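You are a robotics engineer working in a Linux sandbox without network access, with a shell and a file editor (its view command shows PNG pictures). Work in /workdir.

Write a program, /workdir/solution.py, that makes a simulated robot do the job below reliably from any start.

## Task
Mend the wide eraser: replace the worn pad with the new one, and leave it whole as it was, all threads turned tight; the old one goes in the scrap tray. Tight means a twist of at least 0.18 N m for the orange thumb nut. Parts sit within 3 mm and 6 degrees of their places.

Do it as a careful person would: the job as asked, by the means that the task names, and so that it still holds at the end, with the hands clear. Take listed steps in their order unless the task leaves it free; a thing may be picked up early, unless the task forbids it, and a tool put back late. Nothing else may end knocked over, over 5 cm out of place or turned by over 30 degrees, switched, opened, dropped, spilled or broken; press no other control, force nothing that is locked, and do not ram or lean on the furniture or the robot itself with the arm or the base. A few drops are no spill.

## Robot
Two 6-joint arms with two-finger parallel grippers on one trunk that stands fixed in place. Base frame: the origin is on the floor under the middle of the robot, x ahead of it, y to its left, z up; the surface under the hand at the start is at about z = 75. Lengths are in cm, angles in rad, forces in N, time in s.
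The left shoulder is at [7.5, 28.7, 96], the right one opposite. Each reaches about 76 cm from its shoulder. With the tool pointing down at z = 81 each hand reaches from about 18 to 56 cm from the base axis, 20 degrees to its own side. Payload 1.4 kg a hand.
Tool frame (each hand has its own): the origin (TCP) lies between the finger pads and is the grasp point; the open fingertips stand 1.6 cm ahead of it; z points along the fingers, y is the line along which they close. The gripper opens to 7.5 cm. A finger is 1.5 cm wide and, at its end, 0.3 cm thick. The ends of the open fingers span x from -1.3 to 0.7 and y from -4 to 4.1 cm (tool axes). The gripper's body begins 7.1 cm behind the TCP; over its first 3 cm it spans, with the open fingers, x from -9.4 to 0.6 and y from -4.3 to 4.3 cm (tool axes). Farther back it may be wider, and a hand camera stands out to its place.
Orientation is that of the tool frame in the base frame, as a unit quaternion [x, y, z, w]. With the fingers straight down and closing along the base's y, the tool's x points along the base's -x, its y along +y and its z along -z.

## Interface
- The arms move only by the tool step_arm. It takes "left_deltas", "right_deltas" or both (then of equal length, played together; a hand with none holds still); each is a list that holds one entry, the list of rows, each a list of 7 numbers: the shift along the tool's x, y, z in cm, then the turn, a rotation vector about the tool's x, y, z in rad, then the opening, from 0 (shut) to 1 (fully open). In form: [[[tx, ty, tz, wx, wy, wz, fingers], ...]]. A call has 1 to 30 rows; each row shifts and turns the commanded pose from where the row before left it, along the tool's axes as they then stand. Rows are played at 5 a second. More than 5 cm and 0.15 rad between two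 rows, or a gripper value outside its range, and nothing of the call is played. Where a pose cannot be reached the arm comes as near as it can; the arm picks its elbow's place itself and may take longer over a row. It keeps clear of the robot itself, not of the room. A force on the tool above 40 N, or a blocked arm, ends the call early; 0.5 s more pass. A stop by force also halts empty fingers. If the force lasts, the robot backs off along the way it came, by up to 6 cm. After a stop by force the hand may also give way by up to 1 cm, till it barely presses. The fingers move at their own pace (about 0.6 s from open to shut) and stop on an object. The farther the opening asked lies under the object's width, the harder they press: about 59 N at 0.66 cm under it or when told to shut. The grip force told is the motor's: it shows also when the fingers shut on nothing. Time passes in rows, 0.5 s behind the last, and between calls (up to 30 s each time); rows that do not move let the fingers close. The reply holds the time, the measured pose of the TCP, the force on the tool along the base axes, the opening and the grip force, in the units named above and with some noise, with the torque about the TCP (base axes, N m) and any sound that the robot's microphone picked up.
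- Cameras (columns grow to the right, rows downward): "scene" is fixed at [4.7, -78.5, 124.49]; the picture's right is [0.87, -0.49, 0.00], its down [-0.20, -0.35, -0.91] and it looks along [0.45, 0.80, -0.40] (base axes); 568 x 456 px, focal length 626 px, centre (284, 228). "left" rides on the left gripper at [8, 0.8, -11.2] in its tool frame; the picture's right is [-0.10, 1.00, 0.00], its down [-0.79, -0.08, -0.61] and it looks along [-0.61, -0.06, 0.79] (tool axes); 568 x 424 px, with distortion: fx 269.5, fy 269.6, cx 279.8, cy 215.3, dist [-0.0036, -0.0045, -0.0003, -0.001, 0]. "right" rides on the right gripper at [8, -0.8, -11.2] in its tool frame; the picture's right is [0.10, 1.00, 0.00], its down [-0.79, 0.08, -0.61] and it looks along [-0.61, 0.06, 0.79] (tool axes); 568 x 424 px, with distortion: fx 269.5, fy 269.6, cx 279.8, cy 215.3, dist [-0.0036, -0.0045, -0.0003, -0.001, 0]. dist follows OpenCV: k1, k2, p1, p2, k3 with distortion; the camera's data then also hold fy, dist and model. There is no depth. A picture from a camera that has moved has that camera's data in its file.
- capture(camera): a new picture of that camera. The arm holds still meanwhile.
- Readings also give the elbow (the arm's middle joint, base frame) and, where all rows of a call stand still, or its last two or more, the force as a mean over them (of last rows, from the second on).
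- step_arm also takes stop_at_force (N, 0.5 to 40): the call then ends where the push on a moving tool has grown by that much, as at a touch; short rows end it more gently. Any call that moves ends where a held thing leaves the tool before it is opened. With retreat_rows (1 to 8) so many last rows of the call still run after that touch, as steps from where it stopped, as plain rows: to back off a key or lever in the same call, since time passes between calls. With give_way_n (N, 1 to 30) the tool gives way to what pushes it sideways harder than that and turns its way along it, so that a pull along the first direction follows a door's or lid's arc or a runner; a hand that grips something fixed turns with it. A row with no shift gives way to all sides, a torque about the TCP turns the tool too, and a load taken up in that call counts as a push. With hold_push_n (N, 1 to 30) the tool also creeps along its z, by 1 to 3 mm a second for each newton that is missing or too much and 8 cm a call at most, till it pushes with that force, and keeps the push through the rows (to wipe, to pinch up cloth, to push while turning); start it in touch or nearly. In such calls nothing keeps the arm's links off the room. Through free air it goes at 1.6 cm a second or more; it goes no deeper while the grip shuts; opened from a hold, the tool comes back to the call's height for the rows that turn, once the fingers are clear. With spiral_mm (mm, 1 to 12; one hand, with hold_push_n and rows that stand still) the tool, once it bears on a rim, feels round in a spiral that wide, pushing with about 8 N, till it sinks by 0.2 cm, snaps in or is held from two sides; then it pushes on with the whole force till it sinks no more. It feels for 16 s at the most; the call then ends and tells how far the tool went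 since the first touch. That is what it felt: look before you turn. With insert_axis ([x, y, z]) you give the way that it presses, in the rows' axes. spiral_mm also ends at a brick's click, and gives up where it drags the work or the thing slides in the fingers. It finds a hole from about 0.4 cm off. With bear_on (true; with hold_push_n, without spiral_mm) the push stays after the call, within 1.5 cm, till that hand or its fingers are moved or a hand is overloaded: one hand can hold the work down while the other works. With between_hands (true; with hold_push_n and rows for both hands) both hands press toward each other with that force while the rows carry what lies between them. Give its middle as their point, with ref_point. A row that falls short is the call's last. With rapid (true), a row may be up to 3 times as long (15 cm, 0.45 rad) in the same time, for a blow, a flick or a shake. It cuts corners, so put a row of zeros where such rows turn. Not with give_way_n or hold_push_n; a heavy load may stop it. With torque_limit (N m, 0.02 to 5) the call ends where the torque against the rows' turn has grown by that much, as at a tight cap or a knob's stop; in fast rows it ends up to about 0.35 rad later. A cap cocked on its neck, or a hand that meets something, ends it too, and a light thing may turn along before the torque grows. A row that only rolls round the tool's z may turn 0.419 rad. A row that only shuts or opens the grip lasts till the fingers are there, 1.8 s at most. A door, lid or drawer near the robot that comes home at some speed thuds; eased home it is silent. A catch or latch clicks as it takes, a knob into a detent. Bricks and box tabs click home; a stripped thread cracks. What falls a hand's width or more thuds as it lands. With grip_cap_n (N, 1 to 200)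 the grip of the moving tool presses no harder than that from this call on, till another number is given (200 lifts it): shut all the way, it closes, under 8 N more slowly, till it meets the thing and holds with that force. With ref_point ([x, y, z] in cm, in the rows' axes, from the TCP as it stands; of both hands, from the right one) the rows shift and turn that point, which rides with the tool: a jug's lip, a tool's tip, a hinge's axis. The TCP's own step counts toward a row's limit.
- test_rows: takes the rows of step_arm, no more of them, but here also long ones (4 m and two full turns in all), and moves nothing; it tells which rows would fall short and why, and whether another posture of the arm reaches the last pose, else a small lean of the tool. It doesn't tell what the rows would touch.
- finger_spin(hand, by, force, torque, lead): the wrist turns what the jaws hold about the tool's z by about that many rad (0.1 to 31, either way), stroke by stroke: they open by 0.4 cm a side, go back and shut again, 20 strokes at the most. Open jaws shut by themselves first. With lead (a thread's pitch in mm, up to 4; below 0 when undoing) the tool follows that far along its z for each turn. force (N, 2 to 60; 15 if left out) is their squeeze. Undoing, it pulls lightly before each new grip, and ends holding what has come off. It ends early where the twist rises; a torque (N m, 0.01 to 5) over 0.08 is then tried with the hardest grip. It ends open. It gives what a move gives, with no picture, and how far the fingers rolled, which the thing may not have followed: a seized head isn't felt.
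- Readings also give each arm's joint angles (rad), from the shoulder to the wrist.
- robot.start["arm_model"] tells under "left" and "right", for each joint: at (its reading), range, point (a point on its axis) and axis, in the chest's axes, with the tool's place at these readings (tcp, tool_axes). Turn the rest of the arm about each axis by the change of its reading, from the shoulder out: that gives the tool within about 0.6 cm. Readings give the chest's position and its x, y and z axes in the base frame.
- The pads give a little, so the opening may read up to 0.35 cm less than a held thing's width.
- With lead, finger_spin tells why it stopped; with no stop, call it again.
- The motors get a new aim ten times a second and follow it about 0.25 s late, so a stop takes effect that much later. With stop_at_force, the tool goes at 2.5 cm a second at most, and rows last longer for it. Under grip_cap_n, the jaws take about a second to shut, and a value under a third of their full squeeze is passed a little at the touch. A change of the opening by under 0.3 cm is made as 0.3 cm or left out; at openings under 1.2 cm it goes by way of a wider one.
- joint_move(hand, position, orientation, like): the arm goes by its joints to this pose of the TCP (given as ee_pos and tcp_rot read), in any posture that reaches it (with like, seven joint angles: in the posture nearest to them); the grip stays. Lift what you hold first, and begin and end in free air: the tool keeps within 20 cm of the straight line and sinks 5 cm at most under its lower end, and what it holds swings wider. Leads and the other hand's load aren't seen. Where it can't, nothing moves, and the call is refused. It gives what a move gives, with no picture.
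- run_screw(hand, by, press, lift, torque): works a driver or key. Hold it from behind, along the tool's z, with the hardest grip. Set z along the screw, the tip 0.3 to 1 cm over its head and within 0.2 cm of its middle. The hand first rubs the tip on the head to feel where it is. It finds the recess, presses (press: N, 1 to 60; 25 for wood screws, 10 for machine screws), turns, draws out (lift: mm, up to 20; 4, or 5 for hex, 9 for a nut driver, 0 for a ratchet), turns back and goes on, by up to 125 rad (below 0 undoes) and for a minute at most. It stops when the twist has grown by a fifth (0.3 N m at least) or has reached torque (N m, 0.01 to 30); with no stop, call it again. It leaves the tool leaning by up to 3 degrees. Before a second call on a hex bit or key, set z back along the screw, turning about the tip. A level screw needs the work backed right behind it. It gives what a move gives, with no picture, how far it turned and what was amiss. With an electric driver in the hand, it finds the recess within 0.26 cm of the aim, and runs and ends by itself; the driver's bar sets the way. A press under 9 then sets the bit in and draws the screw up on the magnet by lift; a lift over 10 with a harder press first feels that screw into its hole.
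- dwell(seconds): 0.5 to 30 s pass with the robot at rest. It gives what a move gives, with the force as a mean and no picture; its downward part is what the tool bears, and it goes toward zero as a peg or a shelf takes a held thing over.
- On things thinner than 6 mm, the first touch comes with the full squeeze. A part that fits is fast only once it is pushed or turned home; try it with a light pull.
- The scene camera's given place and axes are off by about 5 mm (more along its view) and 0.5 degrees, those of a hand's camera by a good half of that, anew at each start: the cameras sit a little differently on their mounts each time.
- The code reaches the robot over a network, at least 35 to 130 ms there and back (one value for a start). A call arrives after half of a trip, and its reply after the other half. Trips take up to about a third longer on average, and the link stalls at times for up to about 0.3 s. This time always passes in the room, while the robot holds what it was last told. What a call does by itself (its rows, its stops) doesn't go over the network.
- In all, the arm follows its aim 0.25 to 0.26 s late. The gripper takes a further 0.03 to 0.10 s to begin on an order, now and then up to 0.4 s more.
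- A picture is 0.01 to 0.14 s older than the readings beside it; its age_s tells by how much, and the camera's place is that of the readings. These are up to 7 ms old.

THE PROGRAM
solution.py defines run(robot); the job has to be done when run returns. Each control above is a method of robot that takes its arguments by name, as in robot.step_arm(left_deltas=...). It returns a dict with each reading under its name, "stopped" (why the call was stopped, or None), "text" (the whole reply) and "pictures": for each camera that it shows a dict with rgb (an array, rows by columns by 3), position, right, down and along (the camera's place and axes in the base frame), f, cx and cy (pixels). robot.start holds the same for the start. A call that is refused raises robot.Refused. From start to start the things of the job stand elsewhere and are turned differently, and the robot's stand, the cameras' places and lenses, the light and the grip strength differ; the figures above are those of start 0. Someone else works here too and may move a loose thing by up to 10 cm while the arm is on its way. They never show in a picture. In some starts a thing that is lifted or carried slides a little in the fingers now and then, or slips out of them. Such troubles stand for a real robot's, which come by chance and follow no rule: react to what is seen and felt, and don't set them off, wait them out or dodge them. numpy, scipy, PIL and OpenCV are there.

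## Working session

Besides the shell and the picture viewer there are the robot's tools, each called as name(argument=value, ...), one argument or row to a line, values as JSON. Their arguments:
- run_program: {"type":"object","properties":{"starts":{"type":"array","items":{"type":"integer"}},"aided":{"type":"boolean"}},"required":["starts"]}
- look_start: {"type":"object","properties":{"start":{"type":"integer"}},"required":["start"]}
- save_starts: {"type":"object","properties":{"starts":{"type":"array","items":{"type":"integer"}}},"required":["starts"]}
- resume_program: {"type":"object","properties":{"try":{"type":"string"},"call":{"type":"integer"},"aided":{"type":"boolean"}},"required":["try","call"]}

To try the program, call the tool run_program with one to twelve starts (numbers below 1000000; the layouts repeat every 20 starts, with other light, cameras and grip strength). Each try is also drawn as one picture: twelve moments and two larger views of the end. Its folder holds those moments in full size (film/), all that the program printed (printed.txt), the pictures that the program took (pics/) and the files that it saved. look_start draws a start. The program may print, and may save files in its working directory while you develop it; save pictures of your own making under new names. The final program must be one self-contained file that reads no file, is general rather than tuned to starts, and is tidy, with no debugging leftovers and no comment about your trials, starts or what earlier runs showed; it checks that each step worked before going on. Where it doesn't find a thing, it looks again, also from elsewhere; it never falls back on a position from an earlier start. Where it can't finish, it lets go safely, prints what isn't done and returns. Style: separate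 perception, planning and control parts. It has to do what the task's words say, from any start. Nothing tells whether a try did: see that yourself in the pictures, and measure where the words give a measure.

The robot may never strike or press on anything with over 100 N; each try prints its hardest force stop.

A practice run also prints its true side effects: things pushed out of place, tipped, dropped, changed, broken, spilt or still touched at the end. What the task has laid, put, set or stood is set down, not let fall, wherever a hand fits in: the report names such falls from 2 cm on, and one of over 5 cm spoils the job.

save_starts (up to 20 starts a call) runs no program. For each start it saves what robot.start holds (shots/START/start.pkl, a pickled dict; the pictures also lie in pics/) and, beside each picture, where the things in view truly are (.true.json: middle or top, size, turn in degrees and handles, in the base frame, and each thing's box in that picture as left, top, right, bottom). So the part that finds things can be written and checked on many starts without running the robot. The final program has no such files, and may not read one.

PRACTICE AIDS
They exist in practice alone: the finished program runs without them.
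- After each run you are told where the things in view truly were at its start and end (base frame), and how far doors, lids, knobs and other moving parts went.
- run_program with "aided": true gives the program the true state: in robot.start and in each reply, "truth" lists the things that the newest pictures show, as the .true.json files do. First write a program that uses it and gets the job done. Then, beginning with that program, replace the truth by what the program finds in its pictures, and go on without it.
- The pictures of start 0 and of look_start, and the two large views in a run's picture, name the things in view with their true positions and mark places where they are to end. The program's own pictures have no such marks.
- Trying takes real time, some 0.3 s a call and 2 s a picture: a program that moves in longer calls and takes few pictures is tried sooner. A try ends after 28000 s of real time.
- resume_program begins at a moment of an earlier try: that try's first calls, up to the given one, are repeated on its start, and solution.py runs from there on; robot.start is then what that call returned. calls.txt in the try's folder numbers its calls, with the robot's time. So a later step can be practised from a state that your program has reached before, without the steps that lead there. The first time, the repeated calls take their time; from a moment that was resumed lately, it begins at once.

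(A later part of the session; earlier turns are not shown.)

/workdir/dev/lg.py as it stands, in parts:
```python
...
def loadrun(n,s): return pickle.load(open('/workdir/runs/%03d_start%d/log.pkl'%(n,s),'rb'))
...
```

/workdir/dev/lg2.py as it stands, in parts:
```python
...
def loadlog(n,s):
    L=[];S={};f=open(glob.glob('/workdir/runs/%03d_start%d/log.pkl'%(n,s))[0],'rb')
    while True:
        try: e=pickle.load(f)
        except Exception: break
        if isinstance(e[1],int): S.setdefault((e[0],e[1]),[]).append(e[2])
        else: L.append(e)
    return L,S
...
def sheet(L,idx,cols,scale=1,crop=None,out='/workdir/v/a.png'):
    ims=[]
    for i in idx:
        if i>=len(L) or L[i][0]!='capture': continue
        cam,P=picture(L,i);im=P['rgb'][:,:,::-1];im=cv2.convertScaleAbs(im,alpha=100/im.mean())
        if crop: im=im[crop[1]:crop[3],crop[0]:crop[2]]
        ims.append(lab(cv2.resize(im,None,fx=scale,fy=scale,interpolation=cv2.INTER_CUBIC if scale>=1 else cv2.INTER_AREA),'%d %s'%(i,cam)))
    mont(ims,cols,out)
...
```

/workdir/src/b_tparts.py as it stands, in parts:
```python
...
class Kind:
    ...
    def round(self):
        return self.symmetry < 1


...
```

```bash
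cd /workdir/runs; cut -c1-1500 015_start1/log.txt | grep -v "test_rows:" | cut -c1-900; echo; grep -E "undo|do hd|press" 015_start13/log.txt | awk 'NR%2==0' | cut -c1-130
```

```text
  #0 t0 look left True E 28.34 -9.28 75.9 true ([28.6, -10.1], -102.0) 0.78/612 0.77/614 0.78/611 0.32/562 0.77/611 cpu 1.6
  #0 t0 look right True E 28.56 -9.65 76.9 true ([28.6, -10.1], -102.0) 0.81/739 cpu 0.1
  #0 t0 look scene True E 28.32 -9.74 77.7 true ([28.6, -10.1], -102.0) 0.66/673 cpu 0.1
Sweep(side='right', tilt=0.0, low=np.float64(-1.1125622767972563), high=np.float64(2.8874377232027477))
  #3 t11 look right True E 28.27 -9.76 77.6 true ([28.6, -10.1], -102.0) 0.76/671 cpu 0.1
  #5 t16 look right True E 28.29 -9.78 77.7 true ([28.6, -10.1], -102.0) 0.86/291 cpu 0.1
  #7 t20 look right True E 28.31 -9.78 77.8 true ([28.6, -10.1], -102.0) 0.71/489 cpu 0.1
Sweep(side='right', tilt=0.0, low=np.float64(-1.1127114642277527), high=np.float64(2.8872885357722513))
TEST {'stopped': None, 'text': 'right hand would fall short: row 1, 2, 19, 20 (row 1: joint 6 at its end (1 is at the shoulder); short by 2.2 cm and 0.332 rad; no clear posture reaches the last pose from here)', 'right hand would fall short': 'row 1, 2, 19, 20 (row 1: joint 6 at its end (1 is at the shoulder); short by 2.2 cm and 0.332 rad; no clear posture reaches the last pose from here)', 'truth': [{'name': 'wide eraser body', 'centre': [28.6, -10.1, 78.8], 'size': [23.6, 6.0, 5.8], 'yaw': -102.0, 'tilt': 0, 'foot_top_z': [75.9, 81.7]}, {'name': 'outer felt pad', 'centre': [29.6, -5.5, 79.6], 'size': [4.0, 4.8, 3.1], 'yaw': -102.0, 'tilt': 0, 'foot_top_z': [78.1, 81.2]}, {'name': 'new pad', 'centre': [37.0, 8.2, 77.4], 'size': [4.0, 4.8, 3.1], 'yaw': 112.0, 'tilt': 0, 'foot_top_z': [75.9, 79.0]}, {'name': 'outer felt pad',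 'centre': [27.7, -14.7, 79.6], 'size': [4.0, 4.8, 3.1], 'yaw':
TEST {'stopped': None, 'text': "right hand would fall short: row 5, 6 (row 5: the arm would meet the robot's body; short by 2.8 cm and 0.0 rad; another posture of the arm reaches the last pose)", 'right hand would fall short': "row 5, 6 (row 5: the arm would meet the robot's body; short by 2.8 cm and 0.0 rad; another posture of the arm reaches the last pose)", 'truth': [{'name': 'wide eraser body', 'centre': [28.6, -10.1, 78.8], 'size': [23.6, 6.0, 5.8], 'yaw': -102.0, 'tilt': 0, 'foot_top_z': [75.9, 81.7]}, {'name': 'outer felt pad', 'centre': [29.6, -5.5, 79.6], 'size': [4.0, 4.8, 3.1], 'yaw': -102.0, 'tilt': 0, 'foot_top_z': [78.1, 81.2]}, {'name': 'new pad', 'centre': [37.0, 8.2, 77.4], 'size': [4.0, 4.8, 3.1], 'yaw': 112.0, 'tilt': 0, 'foot_top_z': [75.9, 79.0]}, {'name': 'outer felt pad', 'centre': [27.7, -14.7, 79.6], 'size': [4.0, 4.8, 3.1], 'yaw': -102.0, 'tilt': 0, 'foot_top_z'
TEST {'stopped': None, 'text': 'every row is in reach', 'every row is in reach': '', 'truth': [{'name': 'wide eraser body', 'centre': [28.6, -10.1, 78.8], 'size': [23.6, 6.0, 5.8], 'yaw': -102.0, 'tilt': 0, 'foot_top_z': [75.9, 81.7]}, {'name': 'outer felt pad', 'centre': [29.6, -5.5, 79.6], 'size': [4.0, 4.8, 3.1], 'yaw': -102.0, 'tilt': 0, 'foot_top_z': [78.1, 81.2]}, {'name': 'new pad', 'centre': [37.0, 8.2, 77.4], 'size': [4.0, 4.8, 3.1], 'yaw': 112.0, 'tilt': 0, 'foot_top_z': [75.9, 79.0]}, {'name': 'outer felt pad', 'centre': [27.7, -14.7, 79.6], 'size': [4.0, 4.8, 3.1], 'yaw': -102.0, 'tilt': 0, 'foot_top_z': [78.1, 81.2]}, {'name': 'pad frame', 'centre': [28.6, -10.1, 78.9], 'size': [23.2, 5.3, 0.8], 'yaw': -102.0, 'tilt': 0, 'foot_top_z': [78.5, 79.3]}, {'name': 'thick brass washer', 'centre': [30.7, -0.3, 79.7], 'size':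 [2.2, 2.2, 0.8], 'yaw': -102.0, 'tilt': 0, 'foot_top_z': [
  #12 t26 look right True E 28.29 -9.78 77.7 true ([28.6, -10.1], -102.0) 0.80/283 cpu 0.1
  #14 t29 look right True E 28.29 -9.78 77.7 true ([28.6, -10.1], -102.0) 0.79/280 cpu 0.1
  #16 t30 look right True E 28.30 -9.79 77.7 true ([28.6, -10.1], -102.0) 0.78/281 cpu 0.1
#17 grip hd 0.587 lag6 -0.001 T [-0.02, 0.0, 0.06] F [1.09, 1.25, 0.01] o 2.4 z 82.03
#18 pressed hd 0.590 lag6 -0.002 T [-0.08, 0.06, -0.03] F [0.55, 0.71, 13.57] o 2.4 z 81.81
#19 undo hd 0.595 lag6 -0.016 T [-0.1, 0.04, -0.03] F [0.4, 0.7, 13.3] o 2.4 z 81.79
#20 undo hd 0.608 lag6 -0.022 T [-0.16, 0.06, -0.05] F [-0.2, 1.7, 14.2] o 2.4 z 81.79
#21 undo hd 0.625 lag6 -0.022 T [-0.32, -0.02, -0.15] F [0.8, 4.4, 14.9] o 2.4 z 81.83
#22 undo hd 0.646 lag6 -0.024 T [-0.32, 0.04, -0.11] F [1.0, 3.2, 13.9] o 2.4 z 81.84
#23 undo hd 0.667 lag6 -0.023 T [-0.12, 0.02, -0.08] F [-0.7, 0.5, 12.1] o 2.4 z 81.81
#24 undo hd 0.688 lag6 -0.021 T [-0.02, -0.07, -0.13] F [-0.6, 0.5, 13.7] o 2.4 z 81.83
#25 undo hd 0.703 lag6 -0.024 T [-0.21, -0.11, -0.1] F [0.9, 2.6, 13.3] o 2.4 z 81.83
#26 undo hd 0.724 lag6 -0.024 T [-0.23, -0.01, -0.04] F [0.3, 1.9, 14.1] o 2.4 z 81.81
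#27 undo hd 0.741 lag6 -0.023 T [-0.25, -0.11, -0.09] F [-1.3, 1.0, 14.7] o 2.4 z 81.81
#28 undo hd 0.765 lag6 -0.020 T [-0.01, -0.17, -0.07] F [-0.6, 1.6, 12.3] o 2.4 z 81.82
#29 undo hd 0.865 lag6 -0.019 T [-0.35, -0.09, -0.09] F [0.5, 2.8, 14.1] o 2.4 z 81.83
#30 undo hd 0.976 lag6 -0.012 T [0.15, -0.13, -0.06] F [-0.5, 1.2, 13.6] o 2.4 z 81.80
#31 undo hd 1.066 lag6 -0.022 T [0.14, -0.16, -0.05] F [-0.9, -0.4, 13.4] o 2.4 z 81.79
#32 undo hd 1.178 lag6 -0.011 T [0.17, -0.02, -0.05] F [-0.6, -0.5, 12.9] o 2.4 z 81.81
#33 undo hd 1.276 lag6 -0.011 T [-0.03, -0.1, -0.07] F [1.0, 1.4, 14.8] o 2.4 z 81.83
#34 undo hd 1.374 lag6 -0.013 T [0.12, -0.18, -0.02] F [0.2, 1.5, 13.4] o 2.4 z 81.83
#35 undo hd 1.476 lag6 -0.010 T [-0.18, 0.03, -0.03] F [0.6, 2.2, 16.2] o 2.4 z 81.83
#36 undo hd 1.568 lag6 -0.015 T [-0.24, 0.11, -0.02] F [0.5, 3.3, 14.4] o 2.4 z 81.82
#37 undo hd 1.669 lag6 -0.018 T [-0.03, -0.19, -0.09] F [1.6, 1.6, 14.5] o 2.4 z 81.81
#38 undo hd 1.775 lag6 -0.012 T [0.02, 0.09, -0.06] F [2.8, 0.7, 14.3] o 2.4 z 81.81
#39 undo hd 1.875 lag6 -0.012 T [0.19, -0.26, -0.06] F [-1.7, -1.1, 12.7] o 2.4 z 81.79
#40 undo hd 1.971 lag6 -0.016 T [-0.02, 0.1, -0.07] F [0.6, 1.6, 16.3] o 2.4 z 81.81
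#41 undo hd 2.077 lag6 -0.010 T [0.1, -0.17, -0.04] F [-0.9, 1.8, 15.0] o 2.4 z 81.80
#42 undo hd 2.171 lag6 -0.014 T [0.02, 0.01, -0.04] F [-0.7, 1.8, 15.9] o 2.4 z 81.80
  #43 t52 look right True E 28.19 -9.83 78.2 true ([28.6, -10.1], -102.0) 0.60/270 cpu 0.3
#44 do hd 2.096 lag6 0.010 T [-0.05, 0.28, 0.07] F [0.3, -0.8, 14.3] o 2.4 z 81.97
#45 do hd 2.002 lag6 0.015 T [0.04, 0.1, 0.04] F [-1.3, -2.3, 14.3] o 2.4 z 81.95
#46 do hd 1.907 lag6 0.019 T [-0.25, 0.32, 0.07] F [1.6, 1.4, 14.1] o 2.4 z 81.95
#47 do hd 1.809 lag6 0.020 T [-0.3, 0.39, 0.09] F [1.0, -0.4, 13.3] o 2.4 z 81.94
#48 do hd 1.702 lag6 0.013 T [-0.05, 0.18, 0.05] F [0.7, -1.3, 13.2] o 2.4 z 81.92
  #49 t57 look right True E 28.22 -9.91 77.6 true ([28.6, -10.2], -102.0) 0.66/276 cpu 0.1
#50 do hd 1.604 lag6 0.009 T [-0.08, 0.29, 0.04] F [2.0, 1.3, 14.5] o 2.4 z 81.95
#51 do hd 1.561 lag6 0.009 T [-0.23, 0.23, 0.05] F [-0.7, 0.9, 13.1] o 2.4 z 81.92
#52 do hd 1.523 lag6 0.010 T [-0.24, 0.19, 0.06] F [0.4, -0.6, 12.8] o 2.4 z 81.96
#53 do hd 1.482 lag6 0.009 T [-0.14, 0.09, 0.03] F [-0.1, -0.4, 12.1] o 2.4 z 81.95
#54 do hd 1.447 lag6 0.012 T [-0.22, 0.23, 0.08] F [1.7, 1.9, 15.6] o 2.4 z 81.97
  #55 t61 look right True E 28.22 -9.91 77.5 true ([28.6, -10.2], -102.0) 0.71/216 cpu 0.1
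#56 do hd 1.405 lag6 0.010 T [-0.18, 0.22, 0.04] F [1.4, 0.9, 14.3] o 2.4 z 81.96
#57 do hd 1.363 lag6 0.010 T [-0.26, 0.14, 0.05] F [-0.7, 0.5, 15.2] o 2.4 z 81.93
#58 do hd 1.324 lag6 0.010 T [-0.23, 0.06, 0.09] F [-0.2, 1.5, 14.6] o 2.4 z 81.93
#59 do hd 1.286 lag6 0.011 T [-0.15, 0.32, 0.03] F [1.0, 0.6, 14.9] o 2.4 z 81.93
#60 do hd 1.241 lag6 0.007 T [-0.18, 0.32, 0.1] F [1.7, 2.5, 15.0] o 2.4 z 81.93
  #61 t65 look right True E 28.23 -9.94 77.6 true ([28.6, -10.2], -102.0) 0.78/174 cpu 0.1
#62 do hd 1.205 lag6 0.010 T [-0.17, 0.25, 0.02] F [0.9, 1.4, 14.3] o 2.4 z 81.96
#63 do hd 1.162 lag6 0.007 T [-0.16, 0.12, 0.09] F [0.8, 2.1, 15.6] o 2.4 z 81.95
#64 do hd 1.124 lag6 0.008 T [-0.12, 0.33, 0.06] F [0.4, 0.8, 16.7] o 2.4 z 81.94
#65 do hd 1.082 lag6 0.007 T [-0.16, 0.31, 0.09] F [0.0, 0.8, 14.5] o 2.4 z 81.94
#66 do hd 1.038 lag6 0.004 T [-0.12, 0.05, 0.02] F [0.7, 1.0, 15.0] o 2.4 z 81.92
  #67 t70 look right True E 28.21 -9.97 77.4 true ([28.6, -10.2], -102.0) 0.80/218 cpu 0.1
#68 do hd 1.005 lag6 0.010 T [-0.19, 0.13, 0.03] F [1.3, 1.8, 15.3] o 2.4 z 81.94
#69 do hd 0.967 lag6 0.012 T [-0.19, 0.08, 0.07] F [-0.5, 1.3, 13.8] o 2.4 z 81.95
#70 do hd 0.927 lag6 0.012 T [-0.17, -0.01, 0.07] F [0.7, 2.4, 14.4] o 2.4 z 81.95
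#71 do hd 0.891 lag6 0.014 T [0.19, 0.13, 0.06] F [-0.7, -1.6, 13.8] o 2.4 z 81.94
#72 do hd 0.849 lag6 0.013 T [-0.05, 0.17, 0.09] F [0.2, 0.6, 13.7] o 2.4 z 81.94
  #73 t74 look right True E 28.19 -9.97 77.4 true ([28.6, -10.2], -102.0) 0.79/278 cpu 0.1
#74 do hd 0.806 lag6 0.011 T [-0.12, 0.09, 0.1] F [-0.2, 0.7, 14.6] o 2.4 z 81.91
#75 do hd 0.769 lag6 0.013 T [0.2, 0.23, 0.15] F [1.1, 0.6, 15.7] o 2.4 z 81.93
#76 do hd 0.730 lag6 0.014 T [0.01, 0.19, 0.12] F [-0.8, -0.6, 13.5] o 2.4 z 81.90
#77 do hd 0.690 lag6 0.014 T [0.06, 0.07, 0.12] F [0.6, 0.3, 15.7] o 2.4 z 81.93
#78 do hd 0.654 lag6 0.018 T [0.15, -0.07, 0.1] F [0.6, 1.1, 14.5] o 2.4 z 81.93
  #79 t78 look right True E 28.27 -9.99 77.5 true ([28.6, -10.2], -102.0) 0.74/234 cpu 0.1
#80 do hd 0.618 lag6 0.022 T [0.1, -0.03, 0.17] F [0.3, 1.5, 15.1] o 2.4 z 81.93
#81 do hd 0.578 lag6 0.020 T [0.05, 0.22, 0.16] F [2.0, 1.5, 15.5] o 2.4 z 81.94
#82 do hd 0.543 lag6 0.025 T [0.14, 0.04, 0.18] F [-0.4, -0.6, 11.6] o 2.4 z 81.94
#83 do hd 0.508 lag6 0.029 T [0.2, 0.03, 0.2] F [-0.2, -0.8, 13.8] o 2.4 z 81.93
#84 do hd 0.469 lag6 0.030 T [0.13, -0.01, 0.21] F [0.9, -0.3, 14.7] o 2.4 z 81.93
  #85 t82 look right True E 28.26 -9.99 77.4 true ([28.6, -10.2], -102.0) 0.72/253 cpu 0.1
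#86 do hd 0.428 lag6 0.029 T [0.12, -0.06, 0.26] F [0.9, 0.7, 14.8] o 2.4 z 81.95
#87 do hd 0.391 lag6 0.032 T [-0.02, 0.04, 0.26] F [1.0, 1.3, 13.7] o 2.4 z 81.95
#88 do hd 0.357 lag6 0.037 T [0.0, 0.02, 0.34] F [0.4, 2.1, 15.7] o 2.4 z 81.95
#89 do hd 0.316 lag6 0.037 T [0.17, -0.05, 0.33] F [0.4, -0.1, 14.6] o 2.4 z 81.93
#90 do hd 0.276 lag6 0.035 T [0.3, 0.01, 0.31] F [-0.2, -0.5, 15.0] o 2.4 z 81.93
  #91 t86 look right True E 28.00 -9.95 76.0 true ([28.3, -10.2], -103.0) 0.75/276 cpu 0.1
#92 do hd 0.233 lag6 0.033 T [0.15, -0.02, 0.31] F [-0.5, 0.7, 14.2] o 2.4 z 81.90
#93 do hd 0.195 lag6 0.034 T [0.23, 0.02, 0.37] F [-1.4, -1.5, 12.8] o 2.4 z 81.89
#94 eased hd 0.195 lag6 -0.004 T [-0.11, -0.11, 0.05] F [-1.1, -0.3, -0.3] o 2.4 z 82.14
  #96 t90 look right True E 27.31 -9.71 72.2 true ([27.6, -10.0], -107.0) 0.72/317 cpu 0.1

#17 undo hd 0.545 lag6 -0.016 T [-0.16, 0.11, -0.06] F [1.7, 1.7, 20.3] o 2.45 z 81.65
#19 undo hd 0.578 lag6 -0.024 T [-0.19, 0.07, -0.09] F [0.2, 1.9, 19.5] o 2.45 z 81.66
#21 undo hd 0.616 lag6 -0.026 T [-0.11, -0.02, -0.15] F [-1.7, -0.2, 18.0] o 2.45 z 81.66
#23 undo hd 0.655 lag6 -0.025 T [-0.19, -0.11, -0.03] F [-0.5, -0.9, 18.7] o 2.45 z 81.66
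#25 undo hd 0.702 lag6 -0.019 T [-0.18, -0.09, -0.05] F [0.6, 0.5, 18.8] o 2.45 z 81.67
#27 undo hd 0.819 lag6 -0.021 T [0.07, -0.04, -0.09] F [-0.6, -1.6, 18.4] o 2.45 z 81.66
#29 undo hd 1.022 lag6 -0.017 T [-0.02, -0.15, -0.05] F [0.4, 1.1, 18.9] o 2.45 z 81.69
#31 undo hd 1.218 lag6 -0.018 T [0.09, -0.25, -0.08] F [-0.1, 0.7, 19.8] o 2.45 z 81.68
#33 undo hd 1.428 lag6 -0.009 T [-0.03, -0.06, -0.04] F [-0.3, 1.7, 20.0] o 2.45 z 81.67
#35 undo hd 1.624 lag6 -0.012 T [0.01, -0.11, -0.09] F [0.2, 0.7, 20.5] o 2.45 z 81.68
#37 undo hd 1.825 lag6 -0.010 T [-0.22, 0.13, -0.09] F [1.0, 3.3, 19.2] o 2.45 z 81.69
#39 undo hd 2.024 lag6 -0.010 T [0.19, -0.25, -0.09] F [-0.7, 0.1, 18.3] o 2.45 z 81.67
#42 do hd 2.050 lag6 0.013 T [-0.13, 0.26, 0.03] F [1.5, -0.8, 19.7] o 2.45 z 81.78
#44 do hd 1.855 lag6 0.015 T [-0.1, 0.28, 0.03] F [-0.2, -1.2, 18.2] o 2.45 z 81.79
#46 do hd 1.658 lag6 0.017 T [-0.06, 0.13, 0.06] F [-0.3, -1.4, 16.8] o 2.45 z 81.75
#49 do hd 1.519 lag6 0.016 T [-0.19, 0.24, 0.02] F [0.4, 0.7, 18.6] o 2.45 z 81.81
#51 do hd 1.434 lag6 0.011 T [-0.22, 0.39, 0.05] F [2.7, 3.1, 19.5] o 2.45 z 81.83
#54 do hd 1.355 lag6 0.011 T [-0.15, 0.32, 0.01] F [1.7, 1.7, 19.0] o 2.45 z 81.79
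#56 do hd 1.275 lag6 0.011 T [-0.03, 0.13, 0.02] F [0.0, -0.5, 18.0] o 2.45 z 81.79
#58 do hd 1.199 lag6 0.014 T [-0.09, 0.33, 0.0] F [1.9, 0.8, 18.8] o 2.45 z 81.79
#61 do hd 1.121 lag6 0.015 T [-0.1, 0.35, 0.02] F [0.9, 0.4, 18.2] o 2.45 z 81.76
#63 do hd 1.033 lag6 0.008 T [0.01, 0.13, 0.06] F [0.2, -0.8, 19.5] o 2.45 z 81.74
#66 do hd 0.958 lag6 0.013 T [-0.06, 0.29, -0.01] F [1.6, 1.5, 20.0] o 2.45 z 81.79
#68 do hd 0.880 lag6 0.015 T [-0.08, 0.16, 0.04] F [1.4, 1.3, 19.0] o 2.45 z 81.79
#70 do hd 0.802 lag6 0.017 T [-0.06, 0.14, 0.08] F [0.7, 1.0, 18.7] o 2.41 z 81.78
#73 do hd 0.725 lag6 0.020 T [0.04, 0.15, 0.07] F [0.2, -0.7, 17.3] o 2.41 z 81.83
#75 do hd 0.645 lag6 0.019 T [0.07, 0.06, 0.09] F [0.8, -0.6, 19.0] o 2.41 z 81.83
#78 do hd 0.572 lag6 0.026 T [0.05, 0.02, 0.14] F [-0.5, 0.5, 20.0] o 2.41 z 81.86
#80 do hd 0.493 lag6 0.027 T [0.03, 0.1, 0.16] F [1.0, 0.5, 18.6] o 2.41 z 81.84
#82 do hd 0.414 lag6 0.027 T [0.01, 0.13, 0.2] F [1.5, 0.6, 19.4] o 2.41 z 81.82
#85 do hd 0.340 lag6 0.033 T [0.04, 0.04, 0.18] F [0.8, 0.0, 18.5] o 2.41 z 81.84
#87 do hd 0.266 lag6 0.036 T [0.14, 0.01, 0.25] F [-0.4, -0.9, 18.9] o 2.41 z 81.82
#90 do hd 0.191 lag6 0.041 T [-0.12, 0.12, 0.3] F [2.2, 1.1, 19.2] o 2.41 z 81.84
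#92 do hd 0.121 lag6 0.050 T [0.26, 0.0, 0.35] F [0.3, -0.2, 17.6] o 2.41 z 81.82
#94 do hd 0.037 lag6 0.047 T [-0.13, 0.13, 0.44] F [2.4, 0.4, 19.7] o 2.41 z 81.81
#97 do hd -0.041 lag6 0.048 T [0.23, -0.07, 0.38] F [0.6, -0.9, 18.5] o 2.41 z 81.82
#99 do hd -0.125 lag6 0.046 T [0.03, 0.19, 0.43] F [2.2, 0.2, 18.9] o 2.41 z 81.83
#102 do hd -0.201 lag6 0.047 T [0.1, -0.08, 0.34] F [0.9, -0.1, 19.4] o 2.41 z 81.83
#104 do hd -0.282 lag6 0.051 T [-0.24, 0.0, 0.38] F [2.2, 0.4, 20.0] o 2.41 z 81.81
#106 do hd -0.361 lag6 0.050 T [0.06, 0.12, 0.44] F [2.8, -0.6, 20.2] o 2.41 z 81.81
#109 do hd -0.442 lag6 0.047 T [0.05, 0.02, 0.38] F [0.4, 0.5, 19.1] o 2.41 z 81.85
#111 do hd -0.541 lag6 0.034 T [-0.13, 0.24, 0.23] F [1.6, 0.6, 20.7] o 2.41 z 81.81
```

```bash
cd /workdir/runs; grep -v TEST 015_start14/log.txt | tail -22 | cut -c1-200;  grep -E "do hd" 015_start3/log.txt | tail -22 | cut -c1-130; cd ../dev; cat > /tmp/t.py <<'E'
from lg2 import *
L,S=loadlog(15,14)
for e in L[-3:]:
    if e[0]=='step_arm': print(e[1],e[2]['right_joint angles'],e[2]['right_ee_pos'],e[2]['t'],e[2]['right_wrist_force'])
for s in(1,14):
  L=loadrun(13,s)
  for i,(n,k,r) in enumerate(L):
    if n=='step_arm' and r['stopped'] and 'force' in r['stopped']:
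        for j in(i-1,i):
            if L[j][0]=='step_arm': print(s,j,{a:np.array(b[0][0]).round(3) if 'deltas' in a else b for a,b in L[j][1].items()},L[j][2]['right_wrist_force'],L[j][2]['right_opening'],L[j][2]['right_joint angles'])
E
./py /tmp/t.py
```

```text
#70 do hd 0.871 lag6 0.014 T [-0.04, -0.06, 0.06] F [2.9, 1.2, 35.8] o 2.41 z 81.28
  #71 t74 look right True E 28.12 5.90 75.7 true ([29.1, 5.8], -104.0) 0.63/228 cpu 0.1
#72 do hd 0.838 lag6 0.018 T [0.0, 0.03, 0.04] F [2.7, 0.5, 36.1] o 2.41 z 81.30
#73 do hd 0.795 lag6 0.019 T [-0.22, -0.18, 0.15] F [1.9, 1.4, 38.2] o 2.41 z 81.31
#74 do hd 0.758 lag6 0.017 T [-0.23, 0.1, 0.14] F [2.8, 2.4, 36.5] o 2.41 z 81.30
#75 do hd 0.717 lag6 0.017 T [-0.11, -0.21, 0.15] F [1.7, -0.7, 36.7] o 2.41 z 81.28
#76 do hd 0.681 lag6 0.019 T [-0.02, -0.08, 0.11] F [3.0, 0.8, 35.8] o 2.41 z 81.29
  #77 t79 look right True E 28.03 5.94 75.7 true ([29.1, 5.8], -104.0) 0.69/365 cpu 0.1
#78 do hd 0.639 lag6 0.020 T [-0.08, -0.07, 0.14] F [4.1, 0.5, 37.4] o 2.41 z 81.32
#79 do hd 0.599 lag6 0.021 T [-0.35, 0.07, 0.2] F [4.7, 2.9, 37.0] o 2.41 z 81.30
  #80 step_arm: stops so far: 1, the hardest at 41 N | stopped in row 1 (right hand): the force on the tool passed its limit at 41 N (the readings are from after the stop); the commanded pose is now t
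Traceback (most recent call last):
  File "solution.py", line 1720, in run
    try: job(robot)
         ~~~^^^^^^^
  File "solution.py", line 1752, in job
    hd -= .1 if k < 6 else .04; arm.play([(pj(hd), 0)]); show('do')
                                ~~~~~~~~^^^^^^^^^^^^^^^
  File "solution.py", line 1442, in play
    raise Setback(f"the {self.side} hand was stopped: {reply['stopped']}")
<run_path>.Setback: the right hand was stopped: stopped in row 1 (right hand): the force on the tool passed its limit at 41 N (the readings are from after the stop); the commanded pose is now the meas

#63 do hd -0.141 lag6 0.010 T [0.07, -0.22, 0.02] F [-3.2, 1.2, 10.7] o 2.43 z 81.97
#64 do hd -0.185 lag6 0.006 T [-0.08, -0.06, 0.06] F [2.4, -0.3, 11.5] o 2.43 z 82.00
#65 do hd -0.219 lag6 0.011 T [0.07, -0.24, 0.07] F [-3.6, 1.3, 9.6] o 2.43 z 81.97
#66 do hd -0.259 lag6 0.012 T [-0.05, -0.04, 0.03] F [-1.0, -0.4, 11.5] o 2.43 z 81.98
#68 do hd -0.296 lag6 0.013 T [0.16, 0.09, 0.09] F [-0.9, -0.5, 10.9] o 2.43 z 81.98
#69 do hd -0.330 lag6 0.018 T [0.21, -0.04, 0.06] F [-1.8, -0.7, 11.7] o 2.41 z 81.97
#70 do hd -0.373 lag6 0.017 T [0.14, 0.1, 0.05] F [0.1, 0.5, 12.7] o 2.41 z 81.97
#71 do hd -0.412 lag6 0.017 T [-0.02, -0.14, 0.09] F [-2.2, 0.1, 10.9] o 2.41 z 81.98
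#72 do hd -0.455 lag6 0.016 T [-0.05, 0.02, 0.15] F [0.6, -1.3, 12.0] o 2.41 z 81.99
#74 do hd -0.494 lag6 0.016 T [-0.05, -0.01, 0.1] F [-0.3, 0.0, 11.8] o 2.41 z 81.98
#75 do hd -0.531 lag6 0.019 T [0.01, -0.09, 0.16] F [0.0, 0.4, 11.4] o 2.41 z 81.99
#76 do hd -0.564 lag6 0.024 T [0.03, 0.11, 0.13] F [2.1, -1.1, 12.9] o 2.41 z 81.99
#77 do hd -0.604 lag6 0.024 T [0.06, -0.23, 0.15] F [-0.1, -0.7, 13.4] o 2.41 z 81.97
#78 do hd -0.640 lag6 0.028 T [-0.03, -0.05, 0.14] F [0.4, 0.1, 12.4] o 2.41 z 81.98
#80 do hd -0.680 lag6 0.029 T [-0.02, -0.07, 0.15] F [0.1, -0.5, 11.7] o 2.41 z 81.97
#81 do hd -0.718 lag6 0.030 T [-0.05, -0.18, 0.21] F [-0.1, -0.4, 13.4] o 2.41 z 81.96
#82 do hd -0.759 lag6 0.031 T [-0.12, -0.04, 0.26] F [1.8, -0.3, 14.3] o 2.41 z 81.95
#83 do hd -0.794 lag6 0.034 T [0.02, -0.18, 0.24] F [-4.0, 0.4, 10.4] o 2.41 z 81.96
#84 do hd -0.830 lag6 0.037 T [-0.02, -0.18, 0.27] F [-0.6, -0.5, 11.5] o 2.41 z 81.97
#86 do hd -0.870 lag6 0.039 T [-0.04, -0.12, 0.29] F [0.2, -0.6, 11.3] o 2.41 z 81.95
#87 do hd -0.906 lag6 0.042 T [-0.04, -0.04, 0.3] F [1.1, -1.1, 13.2] o 2.41 z 81.96
#88 do hd -0.948 lag6 0.040 T [-0.2, 0.1, 0.38] F [-1.6, 1.6, 11.1] o 2.41 z 81.95
{'right_deltas': [[[0.068088, 0.044024, 0.005301, 0.005078, -0.000717, 0.039834, 0.0]]]} [0.902, 0.517, 0.0, 1.874, 0.684, 1.559, 0.267] [25.68, -2.84, 80.91] 79.7 [4.1, 0.5, 37.4]
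{'right_deltas': [[[0.012367, -0.058233, 0.000483, 0.003136, 0.000186, 0.039801, 0.0]]]} [0.897, 0.515, 0.0, 1.878, 0.682, 1.56, 0.3] [25.76, -2.89, 80.9] 80.5 [4.7, 2.9, 37.0]
{'right_deltas': [[[0.013632, -0.059065, 0.000574, 0.00315, 0.000206, 0.039796, 0.0]]]} [0.892, 0.492, 0.0, 1.868, 0.693, 1.567, 0.33] [26.15, -2.63, 81.78] 81.6 [0.6, 1.6, 4.2]
1 206 {'right_deltas': array([ 0.1 , -0.  ,  1.22, -0.  ,  0.  ,  0.  ,  0.87])} [-1.5, -1.6, 35.4] 6.47 [0.744, 0.435, 0.0, 1.955, 0.731, 1.529, -0.517]
1 207 {'right_deltas': array([-0.1 , -0.09,  0.94,  0.  , -0.01,  0.  ,  0.87])} [0.3, -0.2, 1.5] 6.47 [0.744, 0.421, 0.0, 1.943, 0.768, 1.529, -0.518]
1 251 {'right_deltas': array([ 0.07,  0.05,  0.43, -0.  , -0.  , -0.  ,  0.  ])} [-0.1, 0.3, 36.2] 3.8 [0.77, 0.426, 0.0, 1.951, 0.735, 1.536, -0.468]
1 252 {'right_deltas': array([ 0.07,  0.06,  0.41, -0.  , -0.  , -0.  ,  0.  ])} [-1.5, -0.5, 2.2] 3.77 [0.768, 0.407, 0.0, 1.941, 0.77, 1.539, -0.471]
14 503 {'right_deltas': array([ 0.23, -0.11,  1.79,  0.01,  0.  ,  0.  ,  0.61])} [-1.8, -5.0, 36.4] 4.56 [0.717, 0.529, 0.0, 1.899, 0.661, 1.552, 0.047]
14 504 {'right_deltas': array([ 0.11, -0.12,  1.49,  0.01, -0.01,  0.  ,  0.61])} [-0.4, 0.1, 1.7] 4.56 [0.71, 0.513, 0.0, 1.892, 0.7, 1.534, 0.042]
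```

```bash
cd /workdir/runs; grep -v TEST 015_start14/log.txt | head -70 | awk 'NR<22 || NR%3==0' | cut -c1-150; cd ../dev; cat > /tmp/t.py <<'E'
from lg2 import *
L,S=loadlog(15,14)
idx=[i for i,e in enumerate(L) if e[0]=='capture'];print(idx)
sheet(L,[idx[4],idx[5],idx[6],idx[-1]],2,2,(130,110,430,290))
E
./py /tmp/t.py
```

```text
  #0 t0 look left True E 28.35 6.96 71.1 true ([29.2, 5.9], -103.0) 0.86/575 0.86/576 0.86/574 0.38/609 0.86/574 cpu 1.6
  #0 t0 look right True E 28.87 6.74 73.9 true ([29.2, 5.9], -103.0) 0.86/749 cpu 0.1
  #0 t0 look scene True E 28.84 6.59 76.0 true ([29.2, 5.9], -103.0) 0.79/726 cpu 0.1
Sweep(side='right', tilt=0.0, low=np.float64(-1.078619833858852), high=np.float64(2.921380166141152))
  #3 t10 look right True E 28.90 6.61 76.0 true ([29.2, 5.9], -103.0) 0.77/371 cpu 0.1
  #5 t15 look right True E 28.92 6.58 76.2 true ([29.2, 5.9], -103.0) 0.87/317 cpu 0.1
  #7 t19 look right True E 28.93 6.57 76.2 true ([29.2, 5.9], -103.0) 0.75/615 cpu 0.1
Sweep(side='right', tilt=0.0, low=np.float64(-1.0820407638157827), high=np.float64(2.9179592361842213))
  #8 test_rows: right hand would fall short: row 1, 2, 19, 20 (row 1: joint 6 at its end (1 is at the shoulder); short by 2.0 cm and 0.314 rad; no cle
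  #9 test_rows: right hand would fall short: row 5, 6 (row 5: the arm would meet the robot's body; short by 2.7 cm and 0.0 rad; another posture of the
  #12 t25 look right True E 28.92 6.57 76.1 true ([29.2, 5.9], -103.0) 0.84/411 cpu 0.1
  #14 t28 look right True E 28.93 6.56 76.1 true ([29.2, 5.9], -103.0) 0.82/300 cpu 0.1
#15 grip hd 0.621 lag6 0.002 T [0.05, -0.01, -0.03] F [-0.17, -0.26, 0.58] o 2.41 z 82.12
#16 pressed hd 0.621 lag6 -0.000 T [0.09, 0.09, -0.04] F [-0.02, 0.43, 17.81] o 2.41 z 81.85
#17 undo hd 0.630 lag6 -0.014 T [-0.02, 0.02, -0.03] F [-0.2, -0.2, 17.5] o 2.41 z 81.85
#18 undo hd 0.640 lag6 -0.021 T [-0.08, -0.07, -0.04] F [-1.1, 0.7, 18.6] o 2.41 z 81.85
#19 undo hd 0.659 lag6 -0.023 T [-0.03, -0.2, -0.15] F [-1.1, -0.3, 18.4] o 2.41 z 81.84
#20 undo hd 0.674 lag6 -0.022 T [-0.13, -0.12, -0.12] F [-1.3, 2.5, 17.7] o 2.41 z 81.87
#21 undo hd 0.693 lag6 -0.024 T [-0.11, -0.16, -0.08] F [-0.5, 0.2, 17.1] o 2.41 z 81.84
#22 undo hd 0.716 lag6 -0.022 T [-0.09, -0.07, -0.06] F [0.0, -0.4, 18.9] o 2.41 z 81.84
#23 undo hd 0.740 lag6 -0.019 T [-0.09, 0.15, -0.02] F [1.4, 1.5, 18.3] o 2.41 z 81.86
#26 undo hd 0.802 lag6 -0.015 T [0.16, 0.06, -0.09] F [-1.0, -0.3, 18.7] o 2.41 z 81.86
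#29 undo hd 1.097 lag6 -0.017 T [0.13, -0.06, -0.08] F [-1.1, -0.6, 17.0] o 2.41 z 81.87
#32 undo hd 1.404 lag6 -0.011 T [-0.1, 0.03, -0.06] F [-0.4, 2.4, 20.1] o 2.41 z 81.86
#35 undo hd 1.704 lag6 -0.009 T [-0.19, -0.02, -0.1] F [2.2, 1.9, 17.8] o 2.41 z 81.86
#38 undo hd 2.003 lag6 -0.011 T [0.16, -0.12, -0.07] F [-0.6, 0.9, 21.1] o 2.41 z 81.85
#40 undo hd 2.086 lag6 0.000 T [-0.13, 0.09, -0.05] F [0.6, 1.9, 21.1] o 2.41 z 81.85
#42 do hd 2.086 lag6 0.000 T [-0.08, 0.09, -0.04] F [-0.1, 2.1, 19.4] o 2.41 z 81.97
  #44 step_arm: right hand out of reach, approached as far as the arm can: row 1 (row 1: the arm would meet the robot's body; short by 2.2 cm and 0.10
#45 do hd 2.077 lag6 0.000 T [0.0, 0.12, 0.0] F [1.2, 0.1, 20.7] o 2.41 z 81.93
  #47 t54 look right True E 28.61 6.54 76.4 true ([29.2, 5.9], -103.0) 0.64/478 cpu 0.1
#49 do hd 1.601 lag6 0.020 T [-0.14, 0.23, 0.03] F [2.3, 0.6, 36.1] o 2.41 z 81.25
#52 do hd 1.481 lag6 0.018 T [-0.16, 0.23, 0.03] F [1.8, 1.6, 35.7] o 2.41 z 81.19
#55 do hd 1.402 lag6 0.019 T [-0.18, 0.36, 0.04] F [3.5, 2.0, 34.9] o 2.41 z 81.27
#58 do hd 1.279 lag6 0.017 T [-0.1, 0.28, 0.06] F [2.4, 1.5, 34.9] o 2.41 z 81.27
#61 do hd 1.196 lag6 0.016 T [-0.08, 0.24, 0.07] F [2.8, 0.8, 35.8] o 2.41 z 81.30
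#64 do hd 1.068 lag6 0.010 T [-0.1, 0.17, 0.09] F [2.9, 2.7, 37.3] o 2.41 z 81.29
[3, 5, 7, 12, 14, 41, 47, 53, 59, 65, 71, 77]
```

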